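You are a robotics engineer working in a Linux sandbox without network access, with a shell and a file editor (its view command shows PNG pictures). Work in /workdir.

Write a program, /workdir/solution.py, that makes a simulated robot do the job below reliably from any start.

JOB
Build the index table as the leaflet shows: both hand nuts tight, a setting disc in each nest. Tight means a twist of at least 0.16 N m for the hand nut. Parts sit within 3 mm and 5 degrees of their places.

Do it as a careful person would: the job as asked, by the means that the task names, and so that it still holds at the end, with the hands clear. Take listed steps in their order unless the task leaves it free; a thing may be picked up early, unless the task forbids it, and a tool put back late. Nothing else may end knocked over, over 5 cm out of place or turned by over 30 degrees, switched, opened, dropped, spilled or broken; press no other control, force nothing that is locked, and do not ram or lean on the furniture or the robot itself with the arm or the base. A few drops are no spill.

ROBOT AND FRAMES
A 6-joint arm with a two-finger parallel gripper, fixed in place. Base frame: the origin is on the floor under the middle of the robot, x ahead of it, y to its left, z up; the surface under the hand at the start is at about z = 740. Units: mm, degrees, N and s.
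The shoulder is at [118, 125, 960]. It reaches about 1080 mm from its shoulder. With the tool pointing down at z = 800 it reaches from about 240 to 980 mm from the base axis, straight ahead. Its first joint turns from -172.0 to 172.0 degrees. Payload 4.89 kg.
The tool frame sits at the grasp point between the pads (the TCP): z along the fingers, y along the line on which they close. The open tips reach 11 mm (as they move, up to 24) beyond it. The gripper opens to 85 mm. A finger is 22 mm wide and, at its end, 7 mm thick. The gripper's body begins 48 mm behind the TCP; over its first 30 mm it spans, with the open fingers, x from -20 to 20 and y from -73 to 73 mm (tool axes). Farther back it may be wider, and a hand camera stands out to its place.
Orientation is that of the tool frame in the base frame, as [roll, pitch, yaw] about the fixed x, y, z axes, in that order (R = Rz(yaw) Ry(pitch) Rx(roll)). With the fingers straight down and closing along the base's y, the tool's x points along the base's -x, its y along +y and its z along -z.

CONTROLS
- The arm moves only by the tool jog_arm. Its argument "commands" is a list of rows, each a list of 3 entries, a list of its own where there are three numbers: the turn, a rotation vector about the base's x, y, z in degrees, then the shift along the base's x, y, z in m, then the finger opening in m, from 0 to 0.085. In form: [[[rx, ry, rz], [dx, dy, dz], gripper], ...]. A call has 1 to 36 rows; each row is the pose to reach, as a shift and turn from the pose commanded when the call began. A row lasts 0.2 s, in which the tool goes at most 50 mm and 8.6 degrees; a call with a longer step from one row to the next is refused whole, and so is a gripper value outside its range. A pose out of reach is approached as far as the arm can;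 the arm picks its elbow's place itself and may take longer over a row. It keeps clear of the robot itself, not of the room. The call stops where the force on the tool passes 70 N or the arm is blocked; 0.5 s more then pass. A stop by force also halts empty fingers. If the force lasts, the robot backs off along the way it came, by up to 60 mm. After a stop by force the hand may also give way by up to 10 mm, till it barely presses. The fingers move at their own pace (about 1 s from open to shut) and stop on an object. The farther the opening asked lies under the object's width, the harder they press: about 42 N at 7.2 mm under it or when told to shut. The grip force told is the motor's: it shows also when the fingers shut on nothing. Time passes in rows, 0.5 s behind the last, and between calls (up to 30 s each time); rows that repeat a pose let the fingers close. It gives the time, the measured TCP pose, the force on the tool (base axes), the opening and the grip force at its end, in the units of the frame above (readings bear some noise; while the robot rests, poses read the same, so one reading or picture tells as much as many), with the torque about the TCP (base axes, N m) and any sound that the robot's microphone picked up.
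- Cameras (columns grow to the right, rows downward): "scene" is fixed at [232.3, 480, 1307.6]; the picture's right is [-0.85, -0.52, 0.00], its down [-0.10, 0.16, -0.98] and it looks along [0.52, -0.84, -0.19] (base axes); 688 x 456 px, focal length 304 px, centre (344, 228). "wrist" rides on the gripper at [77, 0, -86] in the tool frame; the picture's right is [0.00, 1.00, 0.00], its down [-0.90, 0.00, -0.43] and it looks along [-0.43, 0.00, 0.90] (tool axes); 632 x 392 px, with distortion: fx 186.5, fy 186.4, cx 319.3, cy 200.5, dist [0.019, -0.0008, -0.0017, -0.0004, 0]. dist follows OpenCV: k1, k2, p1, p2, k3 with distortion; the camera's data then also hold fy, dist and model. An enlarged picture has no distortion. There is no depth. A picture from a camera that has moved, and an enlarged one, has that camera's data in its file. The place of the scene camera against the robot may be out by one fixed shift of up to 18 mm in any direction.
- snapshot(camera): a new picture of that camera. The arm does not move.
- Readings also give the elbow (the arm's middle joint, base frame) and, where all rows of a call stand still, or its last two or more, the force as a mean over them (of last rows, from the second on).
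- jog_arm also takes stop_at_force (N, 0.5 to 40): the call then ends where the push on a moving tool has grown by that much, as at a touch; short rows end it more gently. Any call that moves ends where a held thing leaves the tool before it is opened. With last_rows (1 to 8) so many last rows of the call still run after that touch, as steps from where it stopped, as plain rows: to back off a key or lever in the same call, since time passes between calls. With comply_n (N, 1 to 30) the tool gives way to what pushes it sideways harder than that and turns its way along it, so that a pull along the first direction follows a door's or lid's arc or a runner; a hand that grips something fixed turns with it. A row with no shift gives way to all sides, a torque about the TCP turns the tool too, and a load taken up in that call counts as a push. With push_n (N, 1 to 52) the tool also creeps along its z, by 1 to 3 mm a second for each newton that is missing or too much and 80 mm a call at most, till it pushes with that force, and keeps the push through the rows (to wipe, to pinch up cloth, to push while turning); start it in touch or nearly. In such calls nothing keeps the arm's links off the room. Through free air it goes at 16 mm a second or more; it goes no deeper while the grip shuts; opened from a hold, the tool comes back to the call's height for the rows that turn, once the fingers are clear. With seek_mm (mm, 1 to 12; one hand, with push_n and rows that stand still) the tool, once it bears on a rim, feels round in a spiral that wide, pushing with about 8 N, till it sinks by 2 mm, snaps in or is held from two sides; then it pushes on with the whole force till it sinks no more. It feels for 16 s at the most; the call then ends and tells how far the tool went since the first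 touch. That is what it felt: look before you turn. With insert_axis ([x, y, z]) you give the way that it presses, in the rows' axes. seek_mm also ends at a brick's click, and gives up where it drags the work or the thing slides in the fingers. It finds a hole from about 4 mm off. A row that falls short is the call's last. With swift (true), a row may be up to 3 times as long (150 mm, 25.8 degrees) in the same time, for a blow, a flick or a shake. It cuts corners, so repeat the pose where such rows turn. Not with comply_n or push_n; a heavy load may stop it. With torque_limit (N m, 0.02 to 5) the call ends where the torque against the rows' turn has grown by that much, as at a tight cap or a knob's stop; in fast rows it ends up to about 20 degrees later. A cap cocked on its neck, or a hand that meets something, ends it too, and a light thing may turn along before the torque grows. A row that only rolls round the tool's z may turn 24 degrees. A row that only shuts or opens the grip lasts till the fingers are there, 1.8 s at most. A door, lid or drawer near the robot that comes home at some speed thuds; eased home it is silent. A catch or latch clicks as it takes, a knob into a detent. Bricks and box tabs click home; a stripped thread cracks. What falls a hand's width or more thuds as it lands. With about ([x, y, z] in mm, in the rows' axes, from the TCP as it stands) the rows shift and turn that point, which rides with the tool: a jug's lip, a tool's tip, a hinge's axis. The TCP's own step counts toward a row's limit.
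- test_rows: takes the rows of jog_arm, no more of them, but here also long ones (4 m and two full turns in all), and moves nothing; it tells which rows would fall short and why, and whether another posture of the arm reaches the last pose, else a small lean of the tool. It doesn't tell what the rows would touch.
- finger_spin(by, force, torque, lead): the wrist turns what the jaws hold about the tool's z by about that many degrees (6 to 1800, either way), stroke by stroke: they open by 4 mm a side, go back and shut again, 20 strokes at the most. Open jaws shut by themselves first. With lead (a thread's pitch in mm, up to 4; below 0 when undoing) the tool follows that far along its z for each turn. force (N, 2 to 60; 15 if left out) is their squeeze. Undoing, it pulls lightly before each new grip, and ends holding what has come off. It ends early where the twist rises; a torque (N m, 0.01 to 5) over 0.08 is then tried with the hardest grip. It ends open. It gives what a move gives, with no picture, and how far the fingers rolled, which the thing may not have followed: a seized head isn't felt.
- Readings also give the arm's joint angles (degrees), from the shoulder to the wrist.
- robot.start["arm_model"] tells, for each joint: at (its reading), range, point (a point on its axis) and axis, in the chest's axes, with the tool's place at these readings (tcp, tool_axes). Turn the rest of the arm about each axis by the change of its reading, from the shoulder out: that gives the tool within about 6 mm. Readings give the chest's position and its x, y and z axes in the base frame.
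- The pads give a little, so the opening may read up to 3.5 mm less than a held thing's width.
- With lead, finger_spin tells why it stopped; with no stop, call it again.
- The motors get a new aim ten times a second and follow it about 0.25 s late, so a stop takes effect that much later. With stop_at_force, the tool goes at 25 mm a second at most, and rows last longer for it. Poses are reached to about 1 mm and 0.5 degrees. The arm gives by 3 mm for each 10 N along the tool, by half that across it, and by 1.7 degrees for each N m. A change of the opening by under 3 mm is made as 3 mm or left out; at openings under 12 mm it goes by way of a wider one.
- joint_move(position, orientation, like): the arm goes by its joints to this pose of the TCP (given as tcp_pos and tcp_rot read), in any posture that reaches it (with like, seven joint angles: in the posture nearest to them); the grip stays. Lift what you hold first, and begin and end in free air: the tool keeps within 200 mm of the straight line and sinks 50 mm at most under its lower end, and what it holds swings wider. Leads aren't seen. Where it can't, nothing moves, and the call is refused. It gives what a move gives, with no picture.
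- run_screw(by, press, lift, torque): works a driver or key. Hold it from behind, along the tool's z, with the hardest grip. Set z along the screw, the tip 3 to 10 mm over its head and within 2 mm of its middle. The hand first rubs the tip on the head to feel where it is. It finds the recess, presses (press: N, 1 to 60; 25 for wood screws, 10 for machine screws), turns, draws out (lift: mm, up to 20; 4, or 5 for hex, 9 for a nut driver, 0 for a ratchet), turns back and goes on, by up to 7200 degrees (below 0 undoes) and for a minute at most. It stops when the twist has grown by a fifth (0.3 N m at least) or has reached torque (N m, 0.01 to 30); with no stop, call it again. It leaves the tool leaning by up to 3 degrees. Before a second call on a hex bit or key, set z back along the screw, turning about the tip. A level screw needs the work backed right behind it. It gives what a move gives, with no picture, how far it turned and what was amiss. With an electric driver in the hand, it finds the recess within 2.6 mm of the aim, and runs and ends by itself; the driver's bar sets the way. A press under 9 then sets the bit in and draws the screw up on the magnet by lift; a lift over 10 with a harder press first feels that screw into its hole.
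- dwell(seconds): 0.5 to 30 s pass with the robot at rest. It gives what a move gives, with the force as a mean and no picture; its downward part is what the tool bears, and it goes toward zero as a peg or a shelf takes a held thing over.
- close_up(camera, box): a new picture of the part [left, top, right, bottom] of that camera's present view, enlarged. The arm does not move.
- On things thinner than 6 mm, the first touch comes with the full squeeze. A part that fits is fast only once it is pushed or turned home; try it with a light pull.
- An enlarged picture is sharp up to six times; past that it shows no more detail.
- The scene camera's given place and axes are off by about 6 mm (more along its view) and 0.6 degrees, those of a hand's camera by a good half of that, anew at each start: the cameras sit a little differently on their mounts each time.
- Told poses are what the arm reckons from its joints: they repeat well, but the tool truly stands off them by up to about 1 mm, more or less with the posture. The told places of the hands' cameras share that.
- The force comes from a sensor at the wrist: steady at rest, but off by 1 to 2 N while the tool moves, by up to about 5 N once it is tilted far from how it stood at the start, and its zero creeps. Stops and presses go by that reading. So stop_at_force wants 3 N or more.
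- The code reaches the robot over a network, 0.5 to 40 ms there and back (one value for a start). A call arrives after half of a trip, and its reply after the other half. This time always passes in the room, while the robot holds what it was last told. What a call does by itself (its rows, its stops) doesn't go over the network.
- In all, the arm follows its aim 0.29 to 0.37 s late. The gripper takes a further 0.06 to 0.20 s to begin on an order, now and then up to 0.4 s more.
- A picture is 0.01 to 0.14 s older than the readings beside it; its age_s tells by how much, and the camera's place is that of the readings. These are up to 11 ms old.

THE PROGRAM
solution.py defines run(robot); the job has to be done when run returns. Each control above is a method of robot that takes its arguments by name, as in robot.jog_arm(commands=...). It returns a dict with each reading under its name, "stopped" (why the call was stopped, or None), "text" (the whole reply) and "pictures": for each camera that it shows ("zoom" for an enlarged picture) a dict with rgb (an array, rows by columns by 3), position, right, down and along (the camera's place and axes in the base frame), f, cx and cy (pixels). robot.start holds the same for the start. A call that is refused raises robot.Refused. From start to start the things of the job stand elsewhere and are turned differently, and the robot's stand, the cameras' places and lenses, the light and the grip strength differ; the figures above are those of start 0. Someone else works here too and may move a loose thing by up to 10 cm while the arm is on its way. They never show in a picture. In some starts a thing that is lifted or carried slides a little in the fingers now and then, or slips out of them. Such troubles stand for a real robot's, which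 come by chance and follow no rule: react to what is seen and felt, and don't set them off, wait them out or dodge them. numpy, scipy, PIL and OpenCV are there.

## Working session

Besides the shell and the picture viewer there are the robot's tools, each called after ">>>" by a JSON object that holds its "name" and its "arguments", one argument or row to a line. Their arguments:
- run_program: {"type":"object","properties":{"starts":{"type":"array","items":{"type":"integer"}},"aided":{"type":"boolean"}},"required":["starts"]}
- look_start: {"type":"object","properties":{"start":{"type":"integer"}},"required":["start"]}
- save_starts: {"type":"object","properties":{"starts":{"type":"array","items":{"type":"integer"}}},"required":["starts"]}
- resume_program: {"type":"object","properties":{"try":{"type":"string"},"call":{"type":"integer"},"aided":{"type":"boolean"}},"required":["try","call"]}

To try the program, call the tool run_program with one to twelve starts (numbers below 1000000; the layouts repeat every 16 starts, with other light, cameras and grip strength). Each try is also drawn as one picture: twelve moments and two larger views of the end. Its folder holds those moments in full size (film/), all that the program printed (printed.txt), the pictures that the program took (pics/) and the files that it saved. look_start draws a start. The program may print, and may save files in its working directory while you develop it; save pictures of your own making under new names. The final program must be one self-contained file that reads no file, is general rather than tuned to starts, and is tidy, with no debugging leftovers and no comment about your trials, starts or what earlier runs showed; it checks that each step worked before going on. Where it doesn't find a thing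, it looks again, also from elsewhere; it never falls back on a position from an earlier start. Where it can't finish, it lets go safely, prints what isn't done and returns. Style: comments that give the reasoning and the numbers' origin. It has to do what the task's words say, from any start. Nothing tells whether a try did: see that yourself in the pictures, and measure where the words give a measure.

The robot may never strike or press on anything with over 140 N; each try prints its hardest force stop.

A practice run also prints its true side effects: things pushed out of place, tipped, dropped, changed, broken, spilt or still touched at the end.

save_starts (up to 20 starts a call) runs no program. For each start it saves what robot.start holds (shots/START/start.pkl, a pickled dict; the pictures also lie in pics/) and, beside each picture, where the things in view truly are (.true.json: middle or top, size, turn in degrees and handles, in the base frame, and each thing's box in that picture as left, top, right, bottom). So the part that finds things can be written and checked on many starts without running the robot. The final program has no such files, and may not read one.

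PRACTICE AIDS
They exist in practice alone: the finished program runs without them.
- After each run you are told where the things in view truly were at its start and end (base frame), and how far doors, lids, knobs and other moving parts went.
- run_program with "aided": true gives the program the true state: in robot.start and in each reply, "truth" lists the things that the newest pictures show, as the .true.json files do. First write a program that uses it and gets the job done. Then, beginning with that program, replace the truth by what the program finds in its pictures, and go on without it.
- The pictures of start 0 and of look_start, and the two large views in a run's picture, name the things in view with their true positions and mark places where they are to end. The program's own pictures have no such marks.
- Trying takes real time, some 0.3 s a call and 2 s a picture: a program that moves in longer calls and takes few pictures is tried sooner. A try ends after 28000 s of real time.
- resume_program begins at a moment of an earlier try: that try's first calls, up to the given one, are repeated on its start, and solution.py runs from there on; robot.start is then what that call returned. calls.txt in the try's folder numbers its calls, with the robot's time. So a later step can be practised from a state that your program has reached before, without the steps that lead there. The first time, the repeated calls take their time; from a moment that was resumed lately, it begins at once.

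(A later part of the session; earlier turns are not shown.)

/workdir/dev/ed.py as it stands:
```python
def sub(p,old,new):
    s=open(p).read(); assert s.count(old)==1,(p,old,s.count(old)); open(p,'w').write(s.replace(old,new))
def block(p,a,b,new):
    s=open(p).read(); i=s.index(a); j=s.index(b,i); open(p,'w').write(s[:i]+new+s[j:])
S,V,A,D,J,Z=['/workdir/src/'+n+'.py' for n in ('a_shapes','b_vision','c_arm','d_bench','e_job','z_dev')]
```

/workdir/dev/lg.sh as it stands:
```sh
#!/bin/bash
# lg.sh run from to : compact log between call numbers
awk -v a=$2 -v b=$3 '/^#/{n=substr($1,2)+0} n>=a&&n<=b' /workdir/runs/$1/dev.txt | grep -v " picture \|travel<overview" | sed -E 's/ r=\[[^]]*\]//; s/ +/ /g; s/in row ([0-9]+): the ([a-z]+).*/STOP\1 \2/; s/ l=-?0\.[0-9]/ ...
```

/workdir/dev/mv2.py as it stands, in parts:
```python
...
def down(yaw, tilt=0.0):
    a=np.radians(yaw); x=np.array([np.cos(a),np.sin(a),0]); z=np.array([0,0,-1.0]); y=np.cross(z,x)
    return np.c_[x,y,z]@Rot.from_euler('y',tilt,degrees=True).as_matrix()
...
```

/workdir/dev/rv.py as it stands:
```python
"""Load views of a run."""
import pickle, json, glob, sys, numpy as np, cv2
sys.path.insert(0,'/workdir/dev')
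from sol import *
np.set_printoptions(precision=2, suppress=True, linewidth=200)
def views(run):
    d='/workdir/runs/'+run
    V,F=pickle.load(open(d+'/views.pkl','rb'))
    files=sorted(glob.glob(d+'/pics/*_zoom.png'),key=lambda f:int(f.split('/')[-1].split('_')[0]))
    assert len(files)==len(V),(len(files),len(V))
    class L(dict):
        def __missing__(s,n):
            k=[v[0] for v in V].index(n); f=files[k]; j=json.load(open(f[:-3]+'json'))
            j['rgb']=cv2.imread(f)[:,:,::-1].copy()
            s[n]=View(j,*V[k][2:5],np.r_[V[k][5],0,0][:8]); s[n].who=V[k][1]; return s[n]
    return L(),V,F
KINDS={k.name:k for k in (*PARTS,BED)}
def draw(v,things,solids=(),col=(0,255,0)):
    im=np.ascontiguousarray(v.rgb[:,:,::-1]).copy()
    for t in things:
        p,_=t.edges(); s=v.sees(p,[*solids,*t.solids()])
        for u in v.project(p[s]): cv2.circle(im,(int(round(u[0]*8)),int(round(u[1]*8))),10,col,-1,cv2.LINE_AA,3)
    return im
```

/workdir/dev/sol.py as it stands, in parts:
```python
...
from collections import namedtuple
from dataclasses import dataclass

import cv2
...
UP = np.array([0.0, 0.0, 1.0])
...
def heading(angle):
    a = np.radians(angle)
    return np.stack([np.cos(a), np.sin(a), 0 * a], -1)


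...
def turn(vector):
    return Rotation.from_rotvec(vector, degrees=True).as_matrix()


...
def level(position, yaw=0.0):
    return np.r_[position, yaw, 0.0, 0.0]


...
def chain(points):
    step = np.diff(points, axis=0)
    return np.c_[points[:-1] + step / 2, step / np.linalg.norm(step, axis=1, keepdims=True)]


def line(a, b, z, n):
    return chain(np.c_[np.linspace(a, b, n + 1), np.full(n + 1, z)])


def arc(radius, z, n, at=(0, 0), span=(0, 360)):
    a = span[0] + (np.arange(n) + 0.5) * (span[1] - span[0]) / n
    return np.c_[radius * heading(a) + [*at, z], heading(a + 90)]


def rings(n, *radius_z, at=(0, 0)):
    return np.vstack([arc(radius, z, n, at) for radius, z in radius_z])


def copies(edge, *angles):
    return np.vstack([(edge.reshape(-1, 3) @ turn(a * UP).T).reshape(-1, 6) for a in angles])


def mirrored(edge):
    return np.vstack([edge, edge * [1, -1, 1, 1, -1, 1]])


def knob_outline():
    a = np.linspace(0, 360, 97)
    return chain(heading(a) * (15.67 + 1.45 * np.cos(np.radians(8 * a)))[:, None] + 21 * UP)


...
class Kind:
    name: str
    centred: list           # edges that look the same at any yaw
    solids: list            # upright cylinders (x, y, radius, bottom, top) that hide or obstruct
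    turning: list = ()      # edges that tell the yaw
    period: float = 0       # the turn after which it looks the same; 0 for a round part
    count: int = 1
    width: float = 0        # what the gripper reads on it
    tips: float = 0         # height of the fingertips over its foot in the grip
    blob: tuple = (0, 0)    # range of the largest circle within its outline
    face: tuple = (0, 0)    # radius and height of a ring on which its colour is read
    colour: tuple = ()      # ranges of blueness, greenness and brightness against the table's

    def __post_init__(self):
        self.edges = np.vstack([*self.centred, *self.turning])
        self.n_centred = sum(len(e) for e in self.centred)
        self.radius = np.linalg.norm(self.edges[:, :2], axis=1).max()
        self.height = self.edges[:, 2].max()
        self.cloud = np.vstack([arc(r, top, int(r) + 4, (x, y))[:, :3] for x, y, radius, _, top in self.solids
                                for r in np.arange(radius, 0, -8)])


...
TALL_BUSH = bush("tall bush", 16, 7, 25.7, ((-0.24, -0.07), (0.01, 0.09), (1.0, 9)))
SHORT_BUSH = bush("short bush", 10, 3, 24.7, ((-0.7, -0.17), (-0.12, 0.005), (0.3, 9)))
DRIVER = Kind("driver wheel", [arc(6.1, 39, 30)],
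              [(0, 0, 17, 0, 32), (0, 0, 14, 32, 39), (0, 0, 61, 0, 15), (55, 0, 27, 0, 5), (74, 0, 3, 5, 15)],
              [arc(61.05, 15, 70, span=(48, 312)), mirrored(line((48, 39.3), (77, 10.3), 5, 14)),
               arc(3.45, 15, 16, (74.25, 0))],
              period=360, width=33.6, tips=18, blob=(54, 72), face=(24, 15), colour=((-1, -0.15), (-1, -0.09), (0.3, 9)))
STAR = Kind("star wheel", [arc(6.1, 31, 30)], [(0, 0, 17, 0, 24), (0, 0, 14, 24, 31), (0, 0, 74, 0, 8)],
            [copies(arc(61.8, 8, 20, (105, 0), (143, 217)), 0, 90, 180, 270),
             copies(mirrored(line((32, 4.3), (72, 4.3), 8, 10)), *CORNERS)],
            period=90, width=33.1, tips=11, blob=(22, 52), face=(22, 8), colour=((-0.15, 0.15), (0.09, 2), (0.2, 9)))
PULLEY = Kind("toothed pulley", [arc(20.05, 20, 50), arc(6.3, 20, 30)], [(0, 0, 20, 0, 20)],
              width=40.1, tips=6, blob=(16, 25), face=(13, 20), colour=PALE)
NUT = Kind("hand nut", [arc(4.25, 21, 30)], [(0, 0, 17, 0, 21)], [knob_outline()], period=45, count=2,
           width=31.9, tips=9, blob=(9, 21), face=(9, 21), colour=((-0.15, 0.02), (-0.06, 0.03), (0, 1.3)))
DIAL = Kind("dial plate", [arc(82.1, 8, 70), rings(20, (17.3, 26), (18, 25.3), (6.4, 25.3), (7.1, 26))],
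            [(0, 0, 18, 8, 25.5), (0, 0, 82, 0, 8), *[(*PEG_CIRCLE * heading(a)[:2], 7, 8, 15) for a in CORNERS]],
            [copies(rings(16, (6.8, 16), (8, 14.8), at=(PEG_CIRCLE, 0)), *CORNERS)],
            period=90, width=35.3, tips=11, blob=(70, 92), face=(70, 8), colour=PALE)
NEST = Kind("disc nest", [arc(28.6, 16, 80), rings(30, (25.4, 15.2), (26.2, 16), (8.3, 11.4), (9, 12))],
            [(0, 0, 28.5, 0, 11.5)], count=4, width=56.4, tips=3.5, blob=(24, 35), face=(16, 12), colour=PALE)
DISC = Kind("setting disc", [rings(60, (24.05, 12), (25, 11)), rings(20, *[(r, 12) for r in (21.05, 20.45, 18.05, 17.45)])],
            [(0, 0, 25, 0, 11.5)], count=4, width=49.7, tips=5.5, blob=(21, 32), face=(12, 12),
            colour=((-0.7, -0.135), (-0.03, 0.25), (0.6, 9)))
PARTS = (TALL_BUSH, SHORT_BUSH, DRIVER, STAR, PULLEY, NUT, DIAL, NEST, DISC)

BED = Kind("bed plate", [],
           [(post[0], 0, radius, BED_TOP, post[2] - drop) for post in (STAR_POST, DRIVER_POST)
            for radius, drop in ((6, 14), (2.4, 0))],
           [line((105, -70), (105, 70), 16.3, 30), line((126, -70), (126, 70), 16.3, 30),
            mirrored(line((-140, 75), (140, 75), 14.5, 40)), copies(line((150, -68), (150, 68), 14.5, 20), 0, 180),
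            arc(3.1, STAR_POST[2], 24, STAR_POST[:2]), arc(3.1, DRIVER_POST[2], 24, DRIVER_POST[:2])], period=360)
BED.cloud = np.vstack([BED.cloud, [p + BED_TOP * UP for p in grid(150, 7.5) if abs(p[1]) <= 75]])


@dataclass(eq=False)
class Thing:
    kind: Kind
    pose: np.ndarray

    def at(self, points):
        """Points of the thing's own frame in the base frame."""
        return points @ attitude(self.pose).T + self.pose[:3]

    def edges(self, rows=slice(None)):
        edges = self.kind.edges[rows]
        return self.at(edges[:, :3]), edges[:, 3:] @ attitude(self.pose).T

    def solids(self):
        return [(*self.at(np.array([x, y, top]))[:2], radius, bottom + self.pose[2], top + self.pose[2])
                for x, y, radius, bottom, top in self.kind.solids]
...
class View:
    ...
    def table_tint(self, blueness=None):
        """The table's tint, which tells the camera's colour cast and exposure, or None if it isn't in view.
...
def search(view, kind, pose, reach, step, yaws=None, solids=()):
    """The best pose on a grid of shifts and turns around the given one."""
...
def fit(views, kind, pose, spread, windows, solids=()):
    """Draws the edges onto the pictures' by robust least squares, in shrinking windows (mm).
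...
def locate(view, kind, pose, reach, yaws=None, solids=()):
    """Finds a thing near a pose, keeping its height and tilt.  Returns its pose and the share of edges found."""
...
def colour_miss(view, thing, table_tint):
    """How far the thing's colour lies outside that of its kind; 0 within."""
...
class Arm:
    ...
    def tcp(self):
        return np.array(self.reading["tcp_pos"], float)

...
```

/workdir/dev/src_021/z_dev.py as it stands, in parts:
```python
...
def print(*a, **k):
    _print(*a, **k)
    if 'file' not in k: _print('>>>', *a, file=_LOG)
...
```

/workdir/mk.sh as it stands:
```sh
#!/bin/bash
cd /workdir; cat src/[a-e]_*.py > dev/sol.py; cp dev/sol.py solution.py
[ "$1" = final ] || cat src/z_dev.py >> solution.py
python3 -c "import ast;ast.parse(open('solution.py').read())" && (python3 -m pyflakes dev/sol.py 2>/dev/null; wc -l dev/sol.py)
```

>>> {"name": "run_program", "arguments": {
  "starts": [0,2]
}}

```text
start 0: the program ran to its end; ended at 398 s after 177 calls; force stops 0; side effects: none; picture: runs/022_start0/film.png
truly, at the start (base frame, mm): bed plate middle [569.0, -499.0, 788.0], turned -135.0 degrees; short bush middle [418.0, -468.0, 745.0], turned -4.0 degrees; tall bush middle [525.0, -370.0, 748.0], turned 145.0 degrees; driver wheel middle [278.0, -668.0, 759.0], turned -130.0 degrees; star wheel middle [420.0, -814.0, 755.0], turned -38.0 degrees; toothed pulley middle [619.0, -663.0, 750.0], turned -164.0 degrees; dial plate middle [714.0, -206.0, 753.0], turned -17.0 degrees; disc nest middle [924.0, -320.0, 748.0], turned -65.0 degrees; setting disc middle [179.0, -769.0, 746.0], turned 38.0 degrees; disc nest middle [909.0, -84.0, 748.0], turned -22.0 degrees; setting disc middle [461.0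, -954.0, 746.0], turned 161.0 degrees; disc nest middle [949.0, -184.0, 748.0], turned -151.0 degrees; setting disc middle [205.0, -879.0, 746.0], turned -129.0 degrees; disc nest middle [937.0, -499.0, 748.0], turned -10.0 degrees; setting disc middle [361.0, -943.0, 746.0], turned 30.0 degrees; hand nut middle [459.0, -420.0, 750.0], turned 65.0 degrees
truly, at the end (base frame, mm): bed plate middle [569.0, -499.0, 788.0], turned -135.0 degrees; short bush middle [404.0, -475.0, 752.0], turned 4.0 degrees; tall bush middle [523.0, -363.0, 748.0], turned 86.0 degrees; driver wheel middle [278.0, -668.0, 759.0], turned -130.0 degrees; star wheel middle [420.0, -814.0, 755.0], turned -38.0 degrees; toothed pulley middle [696.0, -574.0, 750.0], turned 19.0 degrees; dial plate middle [714.0, -206.0, 753.0], turned -17.0 degrees; disc nest middle [924.0, -320.0, 748.0], turned -65.0 degrees; setting disc middle [143.0, -759.0, 746.0], turned 158.0 degrees; disc nest middle [909.0, -61.0, 748.0], turned -128.0 degrees; setting disc middle [461.0, -954.0, 746.0], turned 161.0 degrees; disc nest middle [949.0, -184.0, 748.0], turned -151.0 degrees; setting disc middle [205.0, -879.0, 746.0], turned -129.0 degrees; disc nest middle [937.0, -499.0, 748.0], turned -10.0 degrees; setting disc middle [361.0, -943.0, 746.0], turned 30.0 degrees; hand nut middle [463.0, -413.0, 750.0], turned 26.0 degrees
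yaw=np.float64(82.44151811602242), lean=52)
 at [905.   -87.5  740.38 262.44   0.     0.  ] 62
tip disc nest True cost 1.5 Hand(tcp=array([ 902.79, -104.12,  776.75]), yaw=np.float64(442.4415181160224), lean=52)
 feel True
 width 0.0
!! the part left the fingers
tip hand nut False cost 0.9 Hand(tcp=array([ 459.27, -409.68,  774.5 ]), yaw=np.float64(87.34333434879173), lean=-38)
 feel True
 width 32.4
 down False [ 0.09  0.17 -0.18] Hand(tcp=array([ 449.78, -432.4 ,  766.73]), yaw=np.float64(57.40754858613492), lean=52)
 at [ 462.5  -412.5   740.38  237.41    0.      0.  ] 85
tip hand nut True cost 8.0 Hand(tcp=array([ 454.42, -425.14,  771.6 ]), yaw=np.float64(237.4075485861349), lean=-38)
 feel True
 width 31.7
 down False [0.47 0.05 0.42] Hand(tcp=array([ 473.75, -402.18,  765.88]), yaw=np.float64(222.52507787530837), lean=52)
 at [ 462.5  -412.5   740.38  222.53    0.      0.  ] 100
tip toothed pulley False cost 3.3 Hand(tcp=array([ 609.18, -664.64,  767.3 ]), yaw=np.float64(187.5), lean=-38)
 feel True
 width 39.6
 down True [-0.11 -0.07 -2.26] Hand(tcp=array([ 635.93, -622.22,  770.28]), yaw=np.float64(217.4297416002331), lean=52)
 at [ 622.5  -632.5   740.38  397.43    0.      0.  ] 116
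tip toothed pulley True cost 12.0 Hand(tcp=array([ 634.37, -623.41,  775.  ]), yaw=np.float64(397.4297416002331), lean=-38)
 feel True
 width 39.1
!! the part left the fingers
tip tall bush False cost 0.6 Hand(tcp=array([ 521.62, -360.36,  768.38]), yaw=np.float64(112.5), lean=-38)
 feel True
 width 24.7
 down False [-0.17  0.12 -0.22] Hand(tcp=array([ 506.66, -374.7 ,  763.92]), yaw=np.float64(37.59246128766367), lean=52)
 at [ 522.5  -362.5   740.38  217.59    0.      0.  ] 139
tip tall bush True cost 8.3 Hand(tcp=array([ 508.4 , -373.36,  768.88]), yaw=np.float64(217.59246128766367), lean=-38)
 feel True
 width 25.9
 down True [ 0.18 -0.09 -2.57] Hand(tcp=array([ 528.49, -348.05,  766.18]), yaw=np.float64(247.48097383030967), lean=52)
 at [ 522.5  -362.5   740.38  247.48    0.      0.  ] 154
tip short bush False cost 2.0 Hand(tcp=array([ 404.05, -473.92,  766.22]), yaw=np.float64(22.5), lean=52)
 feel True
 width 25.2
 down False [ 0.17 -0.39 -0.13] Hand(tcp=array([ 430.22, -451.  ,  768.43]), yaw=np.float64(52.368131245661885), lean=-38)
 at [ 417.5  -467.5   740.38   52.37    0.      0.  ] 171
tip short bush True cost 13.3 Hand(tcp=array([ 430.22, -451.  ,  768.43]), yaw=np.float64(52.368131245661885), lean=-38)
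 feel True
 width 0.0
!! the part left the fingers

start 2: the program ran to its end; ended at 373 s after 169 calls; force stops 0; side effects: none; picture: runs/022_start2/film.png
truly, at the start (base frame, mm): bed plate middle [475.0, -461.0, 788.0], turned -135.0 degrees; short bush middle [283.0, -351.0, 745.0], turned 46.0 degrees; tall bush middle [388.0, -221.0, 748.0], turned -139.0 degrees; driver wheel middle [207.0, -564.0, 759.0], turned -131.0 degrees; star wheel middle [296.0, -749.0, 755.0], turned -142.0 degrees; toothed pulley middle [344.0, -417.0, 750.0], turned 105.0 degrees; dial plate middle [583.0, -195.0, 753.0], turned -135.0 degrees; disc nest middle [824.0, -365.0, 748.0], turned -20.0 degrees; setting disc middle [89.0, -643.0, 746.0], turned 150.0 degrees; disc nest middle [388.0, -321.0, 748.0], turned -12.0 degrees; setting disc middle [153.0, -724.0, 746.0], turned -15.0 degrees; disc nest middle [814.0, -183.0, 748.0], turned 67.0 degrees; setting disc middle [187.0, -812.0, 746.0], turned -46.0 degrees; disc nest middle [665.0, -77.0, 748.0], turned 160.0 degrees; setting disc middle [365.0, -900.0, 746.0], turned 96.0 degrees; hand nut middle [57.0, -567.0, 750.0], turned 118.0 degrees
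truly, at the end (base frame, mm): bed plate middle [475.0, -461.0, 788.0], turned -135.0 degrees; short bush middle [262.0, -399.0, 745.0], turned 174.0 degrees; driver wheel middle [207.0, -564.0, 759.0], turned -131.0 degrees; star wheel middle [296.0, -749.0, 755.0], turned -142.0 degrees; toothed pulley middle [335.0, -409.0, 750.0], turned 100.0 degrees; dial plate middle [583.0, -195.0, 753.0], turned -135.0 degrees; disc nest middle [824.0, -365.0, 748.0], turned -20.0 degrees; setting disc middle [88.0, -645.0, 746.0], turned -179.0 degrees; disc nest middle [388.0, -321.0, 748.0], turned -12.0 degrees; setting disc middle [153.0, -724.0, 746.0], turned -15.0 degrees; disc nest middle [814.0, -183.0, 748.0], turned 67.0 degrees; setting disc middle [187.0, -812.0, 746.0], turned -46.0 degrees; setting disc middle [365.0, -900.0, 746.0], turned 96.0 degrees; hand nut middle [57.0, -567.0, 750.0], turned 118.0 degrees; hand nut middle [578.0, -565.0, 750.0], turned -61.0 degrees
1,  764.41]), yaw=np.float64(82.62564239243522), lean=52)
 at [  87.5  -645.    740.34   82.63    0.      0.  ] 50
tip disc nest False cost 0.3 Hand(tcp=array([676.5 , -79.38, 763.62]), yaw=np.float64(172.5), lean=52)
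 feel True
 width 56.4
 down False [-0.05 -0.27 -0.16] Hand(tcp=array([677.36, -90.5 , 780.96]), yaw=np.float64(172.49413986379048), lean=-38)
 at [692.5  -92.5  740.34 172.49   0.     0.  ] 67
tip disc nest True cost 0.9 Hand(tcp=array([677.36, -90.5 , 780.96]), yaw=np.float64(172.49413986379048), lean=-38)
 feel True
 width 0.0
!! the part left the fingers
tip hand nut False cost 0.6 Hand(tcp=array([  55.33, -556.33,  774.46]), yaw=np.float64(95.57733125259745), lean=-38)
 feel False
 width 0.0
!! the part left the fingers
tip toothed pulley False cost 11.1 Hand(tcp=array([ 329.11, -419.7 ,  765.3 ]), yaw=np.float64(367.5), lean=52)
 feel True
 width 39.6
 down False [ 0.12 -0.38 -0.56] Hand(tcp=array([ 341.6 , -398.14,  774.96]), yaw=np.float64(52.486917638264146), lean=-38)
 at [ 332.5  -410.    740.34   52.49    0.      0.  ] 98
tip toothed pulley True cost 2.9 Hand(tcp=array([ 341.6 , -398.14,  774.96]), yaw=np.float64(52.486917638264146), lean=-38)
 feel True
 width 39.3
 down False [ 0.43 -0.28  1.3 ] Hand(tcp=array([ 319.05, -415.58,  765.3 ]), yaw=np.float64(22.513245972313186), lean=52)
 at [ 332.5  -410.    740.34   22.51    0.      0.  ] 113
tip tall bush False cost 0.5 Hand(tcp=array([ 402.36, -227.  ,  766.14]), yaw=np.float64(157.5), lean=52)
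 feel True
 width 25.7
 down False [ 0.18 -0.08 -0.34] Hand(tcp=array([ 439.26, -236.04,  768.84]), yaw=np.float64(67.68510007059405), lean=-38)
 at [ 432.5  -252.5   740.34   67.69    0.      0.  ] 130
tip tall bush True cost 2.2 Hand(tcp=array([ 439.26, -236.04,  768.84]), yaw=np.float64(67.68510007059405), lean=-38)
 feel True
 width 26.0
 down False [-0.07 -0.42  1.16] Hand(tcp=array([ 426.58, -266.98,  766.14]), yaw=np.float64(67.75150603049606), lean=52)
 at [ 432.5  -252.5   740.34   67.75    0.      0.  ] 145
tip short bush False cost 1.4 Hand(tcp=array([ 267.91, -357.59,  766.18]), yaw=np.float64(22.5), lean=52)
 feel True
 width 25.2
 down False [-0.16  0.08  0.34] Hand(tcp=array([ 278.16, -402.29,  768.39]), yaw=np.float64(7.473019172771487), lean=-38)
 at [ 257.5  -405.    740.34    7.47    0.      0.  ] 162
tip short bush True cost 8.9 Hand(tcp=array([ 278.16, -402.29,  768.39]), yaw=np.float64(7.473019172771487), lean=-38)
 feel True
 width 21.9
!! the part left the fingers
```

```bash
cd /workdir; cat > /tmp/a.py <<'E'
import sys; sys.path.insert(0,'dev')
from rv import *
for run in ('022_start0','022_start2'):
    L,V,F=views(run)
    ns=[v[0] for v in V if v[1].startswith('_tip')]
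    print(ns)
    ims=[]
    for n in ns:
        im=np.ascontiguousarray(L[n].rgb[:,:,::-1]); h,w=im.shape[:2]
        im=cv2.resize(im[h//2-150:h//2+150,w//2-150:w//2+150],(260,260),interpolation=cv2.INTER_AREA)
        cv2.putText(im,str(n),(3,14),0,0.5,(255,0,255)); ims.append(im)
    while len(ims)%6: ims.append(ims[0]*0)
    cv2.imwrite('/tmp/m%s.png'%run[-1],np.vstack([np.hstack(ims[k:k+6]) for k in range(0,len(ims),6)]))
E
python3 /tmp/a.py
```

```text
[34, 36, 38, 58, 60, 62, 81, 83, 85, 96, 98, 100, 112, 114, 116, 135, 137, 139, 150, 152, 154, 167, 169, 171]
[32, 34, 36, 46, 48, 50, 63, 65, 67, 94, 96, 98, 109, 111, 113, 126, 128, 130, 141, 143, 145, 158, 160, 162]
```

View /tmp/m0.png

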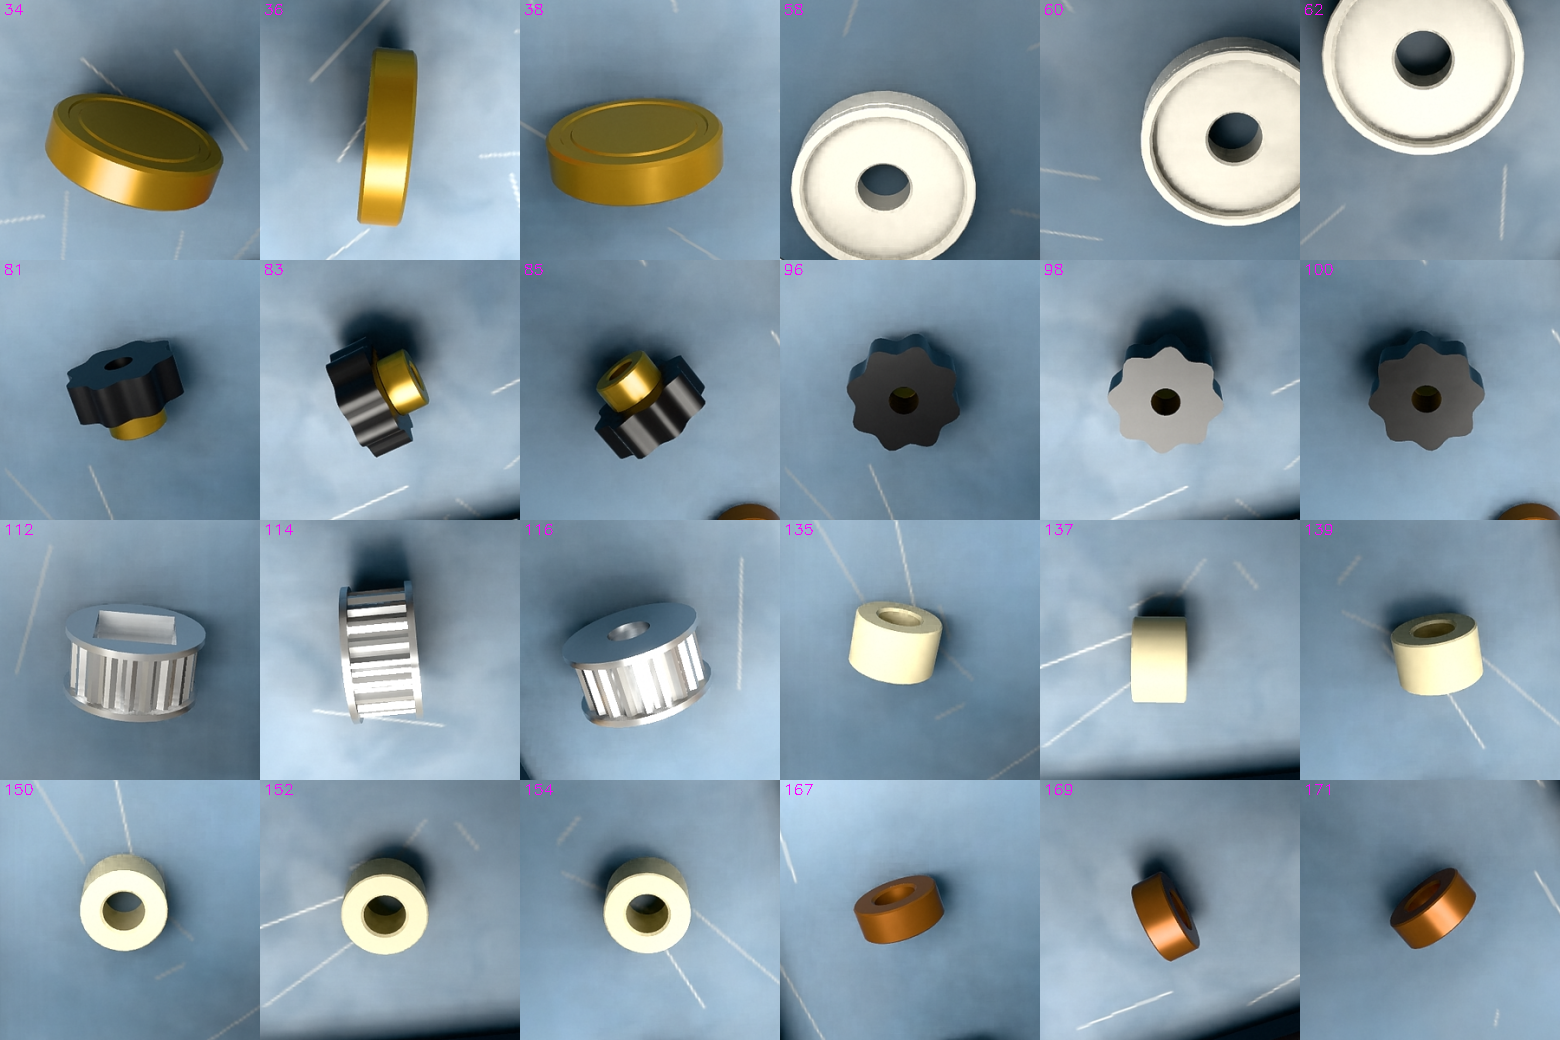

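View /tmp/m2.png

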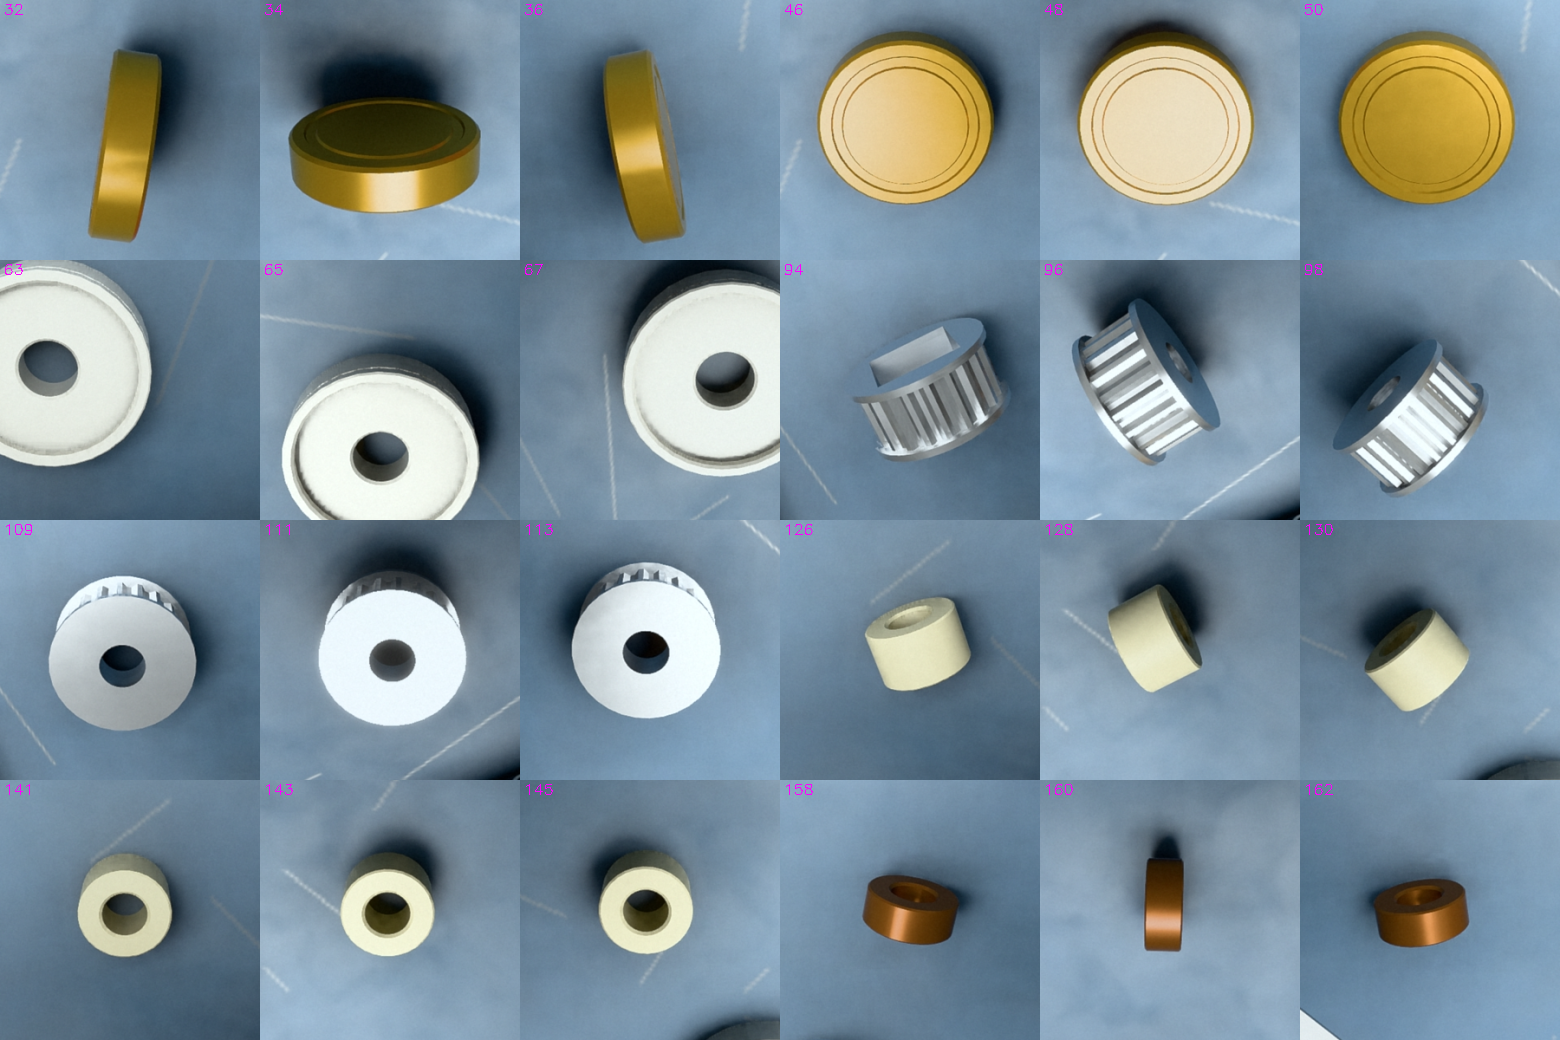

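```bash
cd /workdir; PYTHONPATH=dev python3 - <<'E'
from ed import *
sub(S,"from dataclasses import dataclass\n","from dataclasses import dataclass, replace\n")
sub(S,"""def knob_outline():
    a = np.linspace(0, 360, 97)
    return chain(heading(a) * (15.67 + 1.45 * np.cos(np.radians(8 * a)))[:, None] + 21 * UP)
""","""def knob_outline(z):
    a = np.linspace(0, 360, 97)
    return chain(heading(a) * (15.67 + 1.45 * np.cos(np.radians(8 * a)))[:, None] + z * UP)
""")
sub(S,"[knob_outline()]","[knob_outline(21)]")
sub(S,"""against the table's

    def __post_init__""","""against the table's
    on_side: "Kind" = None  # how it looks after a fall, if it can come to rest like that
    flipped: "Kind" = None
    turned: "Kind" = None   # for these two: what a quarter turn in the hand makes of them

    def __post_init__""")
sub(S,"""PARTS = (TALL_BUSH, SHORT_BUSH, DRIVER, STAR, PULLEY, NUT, DIAL, NEST, DISC)
""","""PARTS = (TALL_BUSH, SHORT_BUSH, DRIVER, STAR, PULLEY, NUT, DIAL, NEST, DISC)


def add_falls(kind, rims, **underside):
    \"\"\"On its side a part has its top towards +x, and shows the upper halves of its rims.  One with an
    underside of its own can also lie upside down.\"\"\"
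    r, h = kind.width / 2, kind.height
    edges = (rims.reshape(-1, 3) @ turn([0, 90, 0]).T).reshape(-1, 6) + [-h / 2, 0, r, 0, 0, 0]
    top = rims[np.linalg.norm(rims[:, :2], axis=1) > r - 2, 2] - h / 2
    sides = mirrored(line((top.min(), r), (top.max(), r), r, 6))
    fallen = replace(kind, centred=[], turning=[edges[edges[:, 2] > r], sides], solids=[(0, 0, r, 0, r)],
                     period=360 if underside else 180, face=(2, 2 * r), turned=kind)
    kind.on_side, kind.flipped = fallen, replace(kind, **underside, turned=fallen) if underside else None


add_falls(TALL_BUSH, rings(40, (12.9, 0.3), (12.9, 15.7)))
add_falls(SHORT_BUSH, rings(40, (12.9, 0.3), (12.9, 9.7)))
add_falls(DISC, rings(60, (24.6, 0.4), (24.6, 11.6)))
add_falls(NEST, rings(60, (28.2, 0.4), (28.5, 16)), centred=[arc(28.2, 16, 40), arc(8.3, 16, 60)], face=(16, 16),
          solids=[(0, 0, 28.2, 0, 15.5)])
add_falls(PULLEY, np.vstack([rings(50, (20, 0), (20, 20)), arc(6.3, 20, 24)]), centred=[arc(20.05, 20, 50)],
          turning=[copies(line((11, -11), (11, 11), 20, 12), 0, 90, 180, 270)], period=90, face=(18, 20))
add_falls(NUT, np.vstack([copies(np.vstack([knob_outline(9), knob_outline(21)]), 22.5), arc(9, 0, 50)]),
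          centred=[rings(30, (4, 21), (9, 21))], turning=[knob_outline(12)], face=(12, 12),
          solids=[(0, 0, 17, 0, 12), (0, 0, 9, 12, 21)])
""")
E
./mk.sh; cat > /tmp/a.py <<'E'
import sys; sys.path.insert(0,'dev')
from rv import *
out=[]
for run,cases in (('022_start0',[(DISC,(34,36,38),None),(NUT,(81,83,85),(462.5,-412.5,237.4)),(PULLEY,(112,114,116),(622.5,-632.5,37.4)),(TALL_BUSH,(135,137,139),(522.5,-362.5,217.6)),(SHORT_BUSH,(167,169,171),(417.5,-467.5,52.4))]),
                  ('022_start2',[(PULLEY,(94,96,98),(332.5,-410,52.5)),(SHORT_BUSH,(158,160,162),(257.5,-405,7.5))])):
    L,V,F=views(run)
    for kind,ns,p in cases:
        vs=[L[n] for n in ns]; k=kind.on_side
        if p is None: p=(*vs[1].tcp[:2],0)
        res=[]
        for flip in (0,180):
            x=level([p[0],p[1],740.35],p[2]+flip)
            x=search(vs[1],k,x,8,1.2,np.arange(-30,31,5) if kind is not DISC else None)
            x,q=fit(vs,k,x,[5,5,5,5,5,5],(3,2,1.2,.8,.5,.35,.35)); res.append((q,x))
            print(kind.name,flip,round(q,2),x,[round(locate(v,k,x,3,[0])[1],2) for v in vs],[round(colour_miss(v,Thing(k,x),v.table_tint()),3) for v in vs])
        x=max(res,key=lambda r:r[0])[1]
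        if kind in (NUT,PULLEY) and run[-1]=='0':
          for v in vs:
            im=draw(v,[Thing(k,x)]); h,w=im.shape[:2]; out.append(cv2.resize(im[h//2-120:h//2+120,w//2-120:w//2+120],(480,480),interpolation=cv2.INTER_CUBIC))
cv2.imwrite('/tmp/m.png',np.vstack([np.hstack(out[:3]),np.hstack(out[3:6])]))
E
python3 /tmp/a.py
```

```text
1389 dev/sol.py
setting disc 0 0.28 [ 182.05 -763.49  738.72  175.5     0.55   -1.11] [np.float32(0.52), np.float32(0.45), np.float32(0.45)] [np.float64(0.0), np.float64(0.0), np.float64(0.0)]
setting disc 180 0.28 [ 182.05 -763.49  738.72  355.5     0.55   -1.11] [np.float32(0.52), np.float32(0.45), np.float32(0.45)] [np.float64(0.0), np.float64(0.0), np.float64(0.0)]
hand nut 0 0.65 [ 462.34 -412.01  740.77  237.59   -2.24   -1.9 ] [np.float32(0.81), np.float32(0.74), np.float32(0.73)] [np.float64(0.012), np.float64(0.139), np.float64(0.024)]
hand nut 180 0.5 [ 458.07 -419.49  740.9   417.6    -2.02   -2.96] [np.float32(0.66), np.float32(0.64), np.float32(0.66)] [np.float64(0.0), np.float64(0.0), np.float64(0.0)]
toothed pulley 0 0.41 [ 619.53 -628.76  741.27   37.89    0.62    0.59] [np.float32(0.59), np.float32(0.67), np.float32(0.7)] [np.float64(0.0), np.float64(0.0), np.float64(0.0)]
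toothed pulley 180 0.3 [ 618.   -624.68  742.46  216.14    0.83   -1.23] [np.float32(0.22), np.float32(0.5), np.float32(0.43)] [np.float64(0.0), np.float64(0.0), np.float64(0.0)]
tall bush 0 0.24 [ 518.5  -361.58  738.7   217.01   -1.26    1.81] [np.float32(0.54), np.float32(0.4), np.float32(0.72)] [np.float64(0.0), np.float64(0.0), np.float64(0.0)]
tall bush 180 0.24 [ 518.5  -361.58  738.7   397.01   -1.26    1.81] [np.float32(0.54), np.float32(0.4), np.float32(0.72)] [np.float64(0.0), np.float64(0.0), np.float64(0.0)]
short bush 0 0.58 [ 419.03 -468.58  740.22   51.02    1.29   -1.02] [np.float32(0.67), np.float32(0.57), np.float32(0.68)] [np.float64(0.0), np.float64(0.0), np.float64(0.0)]
short bush 180 0.58 [ 419.03 -468.58  740.22  231.02    1.29   -1.02] [np.float32(0.67), np.float32(0.57), np.float32(0.68)] [np.float64(0.0), np.float64(0.0), np.float64(0.0)]
toothed pulley 0 0.71 [ 326.05 -405.89  740.54   52.12    0.86    0.93] [np.float32(0.52), np.float32(0.8), np.float32(0.79)] [np.float64(0.0), np.float64(0.0), np.float64(0.0)]
toothed pulley 180 0.65 [ 326.04 -405.88  740.53  232.1     0.86    0.93] [np.float32(0.53), np.float32(0.68), np.float32(0.7)] [np.float64(0.0), np.float64(0.0), np.float64(0.0)]
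short bush 0 0.53 [ 256.91 -403.55  740.41    7.59    0.53   -1.94] [np.float32(0.5), np.float32(0.53), np.float32(0.55)] [np.float64(0.0), np.float64(0.0), np.float64(0.0)]
short bush 180 0.53 [ 256.91 -403.55  740.41  187.59    0.53   -1.94] [np.float32(0.5), np.float32(0.53), np.float32(0.55)] [np.float64(0.0), np.float64(0.0), np.float64(0.0)]
```

View /tmp/m.png

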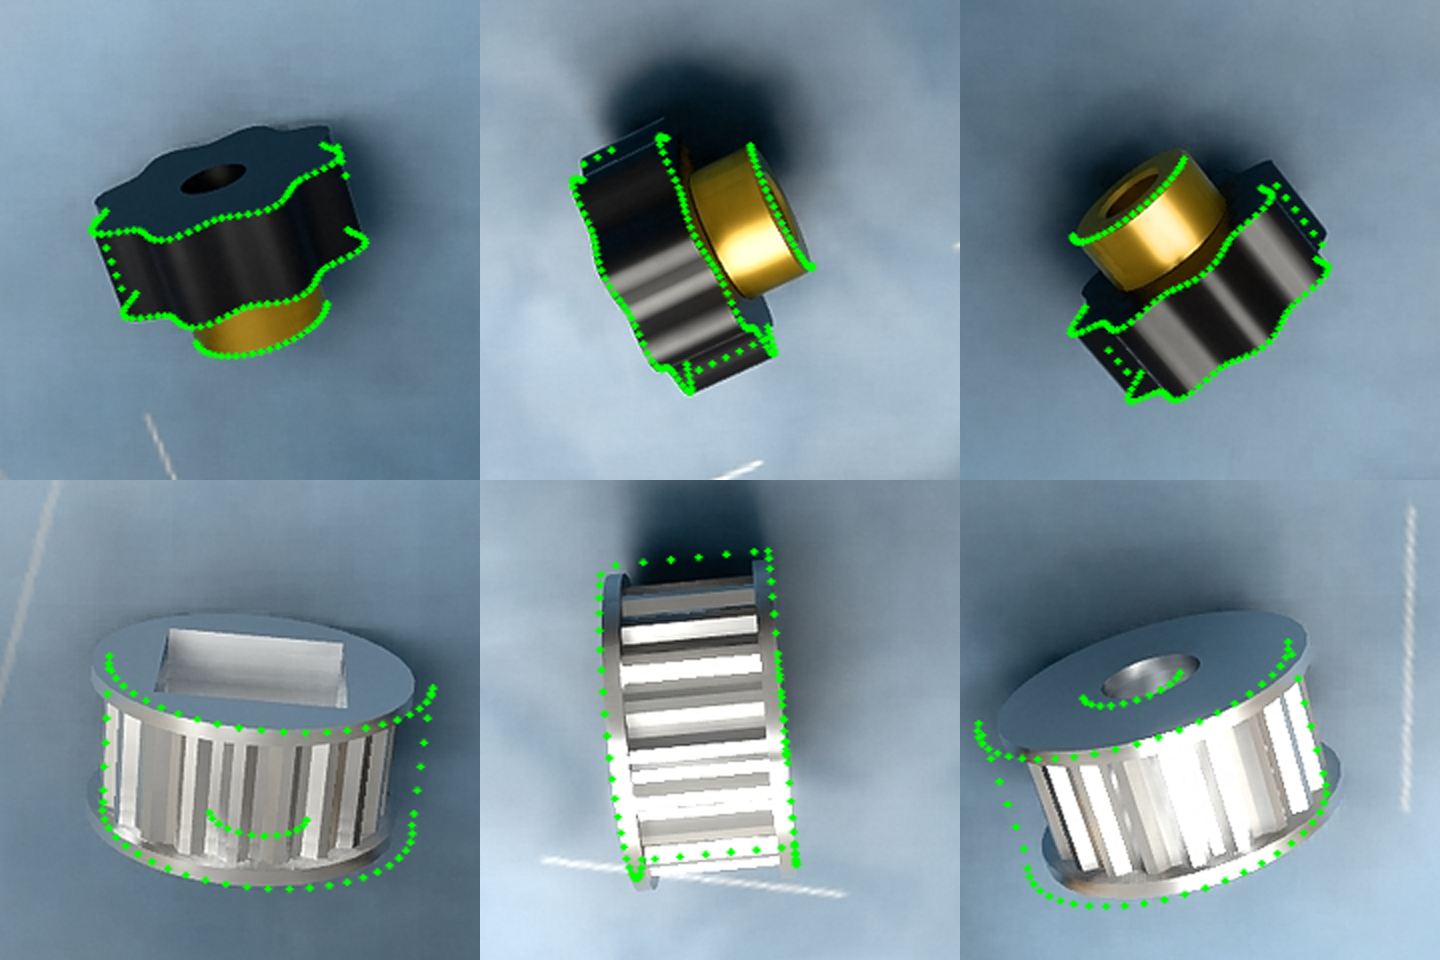

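```bash
cd /workdir; cat > /tmp/a.py <<'E'
import sys; sys.path.insert(0,'dev')
from rv import *
out=[]
for run,cases in (('022_start0',[(DISC,(34,36,38),(182,-763,175)),(PULLEY,(112,114,116),(622.5,-632.5,37.4)),(TALL_BUSH,(135,137,139),(522.5,-362.5,217.6)),(SHORT_BUSH,(167,169,171),(417.5,-467.5,52.4))]),
                  ('022_start2',[(DISC,(32,34,36),None),(PULLEY,(94,96,98),(332.5,-410,52.5)),(TALL_BUSH,(126,128,130),(432.5,-252.5,67.7)),(SHORT_BUSH,(158,160,162),(257.5,-405,7.5))])):
    L,V,F=views(run)
    for kind,ns,p in cases:
        vs=[L[n] for n in ns]; k=kind.on_side
        for v in vs:
            x=level([*(p or v.tcp)[:2],740.35],p[2] if p else 0)
            x,q=locate(v,k,x,15,np.arange(-12,13,3) if p else None)
            print(kind.name,round(q,2),x[:4])
            im=draw(v,[Thing(k,x)]); h,w=im.shape[:2]; out.append(cv2.resize(im[h//2-130:h//2+130,w//2-130:w//2+130],(260,260)))
cv2.imwrite('/tmp/m.png',np.vstack([np.hstack(out[k:k+6]) for k in range(0,24,6)]))
E
python3 /tmp/a.py; dev/lg.sh 022_start0 26 44 170
```

```text
setting disc 0.48 [ 180.21 -766.76  740.35  174.13]
setting disc 0.55 [ 181.61 -759.61  740.35  174.21]
setting disc 0.54 [ 181.15 -766.8   740.35  172.64]
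toothed pulley 0.46 [ 620.2  -629.25  740.35   40.09]
toothed pulley 0.63 [ 618.86 -627.81  740.35   37.96]
toothed pulley 0.71 [ 621.15 -630.87  740.35   37.89]
tall bush 0.69 [ 523.41 -366.17  740.35  218.04]
tall bush 0.46 [ 520.26 -361.63  740.35  220.25]
tall bush 0.76 [ 523.56 -366.02  740.35  219.49]
short bush 0.57 [ 418.52 -469.07  740.35   50.9 ]
short bush 0.47 [ 418.74 -468.86  740.35   51.42]
short bush 0.61 [ 418.86 -469.31  740.35   51.79]
setting disc 0.72 [  85.95 -645.8   740.35   82.35]
setting disc 0.57 [  87.05 -645.71  740.35   80.17]
setting disc 0.7 [  87.24 -645.9   740.35   81.96]
toothed pulley 0.43 [ 325.6  -405.53  740.35   53.53]
toothed pulley 0.83 [ 326.38 -406.2   740.35   52.16]
toothed pulley 0.79 [ 326.04 -406.22  740.35   52.31]
tall bush 0.74 [ 428.11 -251.83  740.35   66.13]
tall bush 0.48 [ 427.87 -251.54  740.35   67.92]
tall bush 0.7 [ 428.2  -251.83  740.35   67.94]
short bush 0.55 [ 256.34 -403.9   740.35    7.95]
short bush 0.51 [ 256.48 -402.32  740.35    7.67]
short bush 0.56 [ 256.25 -403.64  740.35    7.03]
#26 _tip<_run n=11 p=[ 178.8 -760.5 765.8] y=97.5 l=-38.0 e=[ 0.4 -0.2 -0.4] F=[0.3, 1.4, -0.6] T=[-0.2, -0.01, -0.01] w=68.4 
>>> feel True
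#27 set_opening<_tip n=1 p=[ 178.8 -760.4 765.9] y=97.5 l=-38.0 e=[ 0.2 -0. -0.1] F=[0.4, 1.6, -0.3] T=[-0.22, 0.01, -0.03] w=49.2 
>>> width 49.2
#28 _tip<_run n=2 p=[ 178.4 -759.7 805.8] y=97.5 l=-37.9 e=[-0.2 0.7 -0.2] F=[0.2, 1.4, -1.4] T=[-0.23, -0.01, -0.03] w=49.2 
#29 travel<carry n=20 p=[ 199.4 -772.3 802.2] y=172.5 l=52.0 e=[-0.2 0.3 0. ] F=[1.1, 0.7, -1.2] T=[-0.09, 0.17, 0.15] w=49.2 
#30 _tip<_run n=7 p=[ 199.6 -773. 773.6] y=172.5 l=52.0 e=[-0. -0.4 2.4] F=[1.0, 1.3, 3.3] T=[-0.06, 0.29, 0.14] w=49.2 
>>> down True [-0. -0.16 -2.16] Hand(tcp=array([ 199.61, -772.58, 774.19]), yaw=np.float64(172.50176719636278), lean=52)
#31 set_opening<_tip n=1 p=[ 199.4 -773. 771.7] y=172.5 l=52.0 e=[-0.2 -0.3 -0.3] F=[1.2, 0.4, -0.5] T=[-0.08, 0.17, 0.12] w=61.9 
#32 _tip<_run n=5 p=[ 199.6 -773.2 821.5] y=172.6 l=52.0 e=[ 0.1 -0.4 -0.4] F=[1.3, 0.4, -0.9] T=[-0.06, 0.23, 0.11] w=61.9 
#33 travel<_tip n=12 p=[ 180.1 -770. 850.2] y=-171.0 e=[ 0.1 0. -0.2] F=[0.0, 0.2, -0.1] T=[-0.02, 0.0, -0.01] w=85.2 
#35 travel<_tip n=18 p=[ 180.2 -769.9 850. ] y=89.0 e=[ 0.2 0.1 -0.4] F=[0.0, 0.0, -0.2] T=[0.0, 0.0, 0.0] w=85.2 
#37 travel<_tip n=18 p=[ 180.2 -769.9 849.9] y=-11.0 e=[ 0.2 0.1 -0.5] F=[0.2, 0.5, 0.1] T=[-0.08, 0.03, -0.01] w=85.2 
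>>> at [ 180. -770. 740.38 352.5 0. 0. ] 38
>>> tip setting disc True cost 2.4 Hand(tcp=array([ 199.61, -772.58, 774.19]), yaw=np.float64(532.5017671963628), lean=52)
#39 travel<_tip n=22 p=[ 193. -750.4 819.5] y=137.2 l=42.0 e=[0.1 0.2 0.3] F=[0.9, -0.1, -0.4] T=[0.01, 0.15, 0.06] w=67.9 
#40 travel<_tip n=8 p=[ 199.7 -772.3 819.1] y=172.5 l=52.0 e=[ 0.1 0.3 -0.1] F=[1.5, 0.6, -0.7] T=[-0.07, 0.22, 0.14] w=67.9 
#41 _tip<_run n=10 p=[ 199.2 -772.2 774. ] y=172.5 l=52.0 e=[-0.4 0.4 -0.2] F=[1.0, 0.5, -0.7] T=[-0.08, 0.17, 0.14] w=67.9 
>>> feel True
#42 set_opening<_tip n=1 p=[ 199.3 -772.2 774.1] y=172.5 l=51.9 e=[-0.2 0.2 -0. ] F=[1.2, 0.5, -0.6] T=[-0.09, 0.18, 0.15] w=49.2 
>>> width 49.2
#43 _tip<_run n=2 p=[ 199.4 -772.6 814. ] y=172.5 l=51.9 e=[-0. -0.2 -0.1] F=[1.2, 0.4, -1.2] T=[-0.06, 0.25, 0.12] w=36.7 STOP2 held
>>> !! the part left the fingers
#44 set_opening<_run n=1 p=[ 199.3 -772.4 814.1] y=172.5 l=51.8 e=[-0.1 0.2 0.1] F=[1.1, 0.5, -0.9] T=[-0.07, 0.21, 0.12] w=85.2 
```

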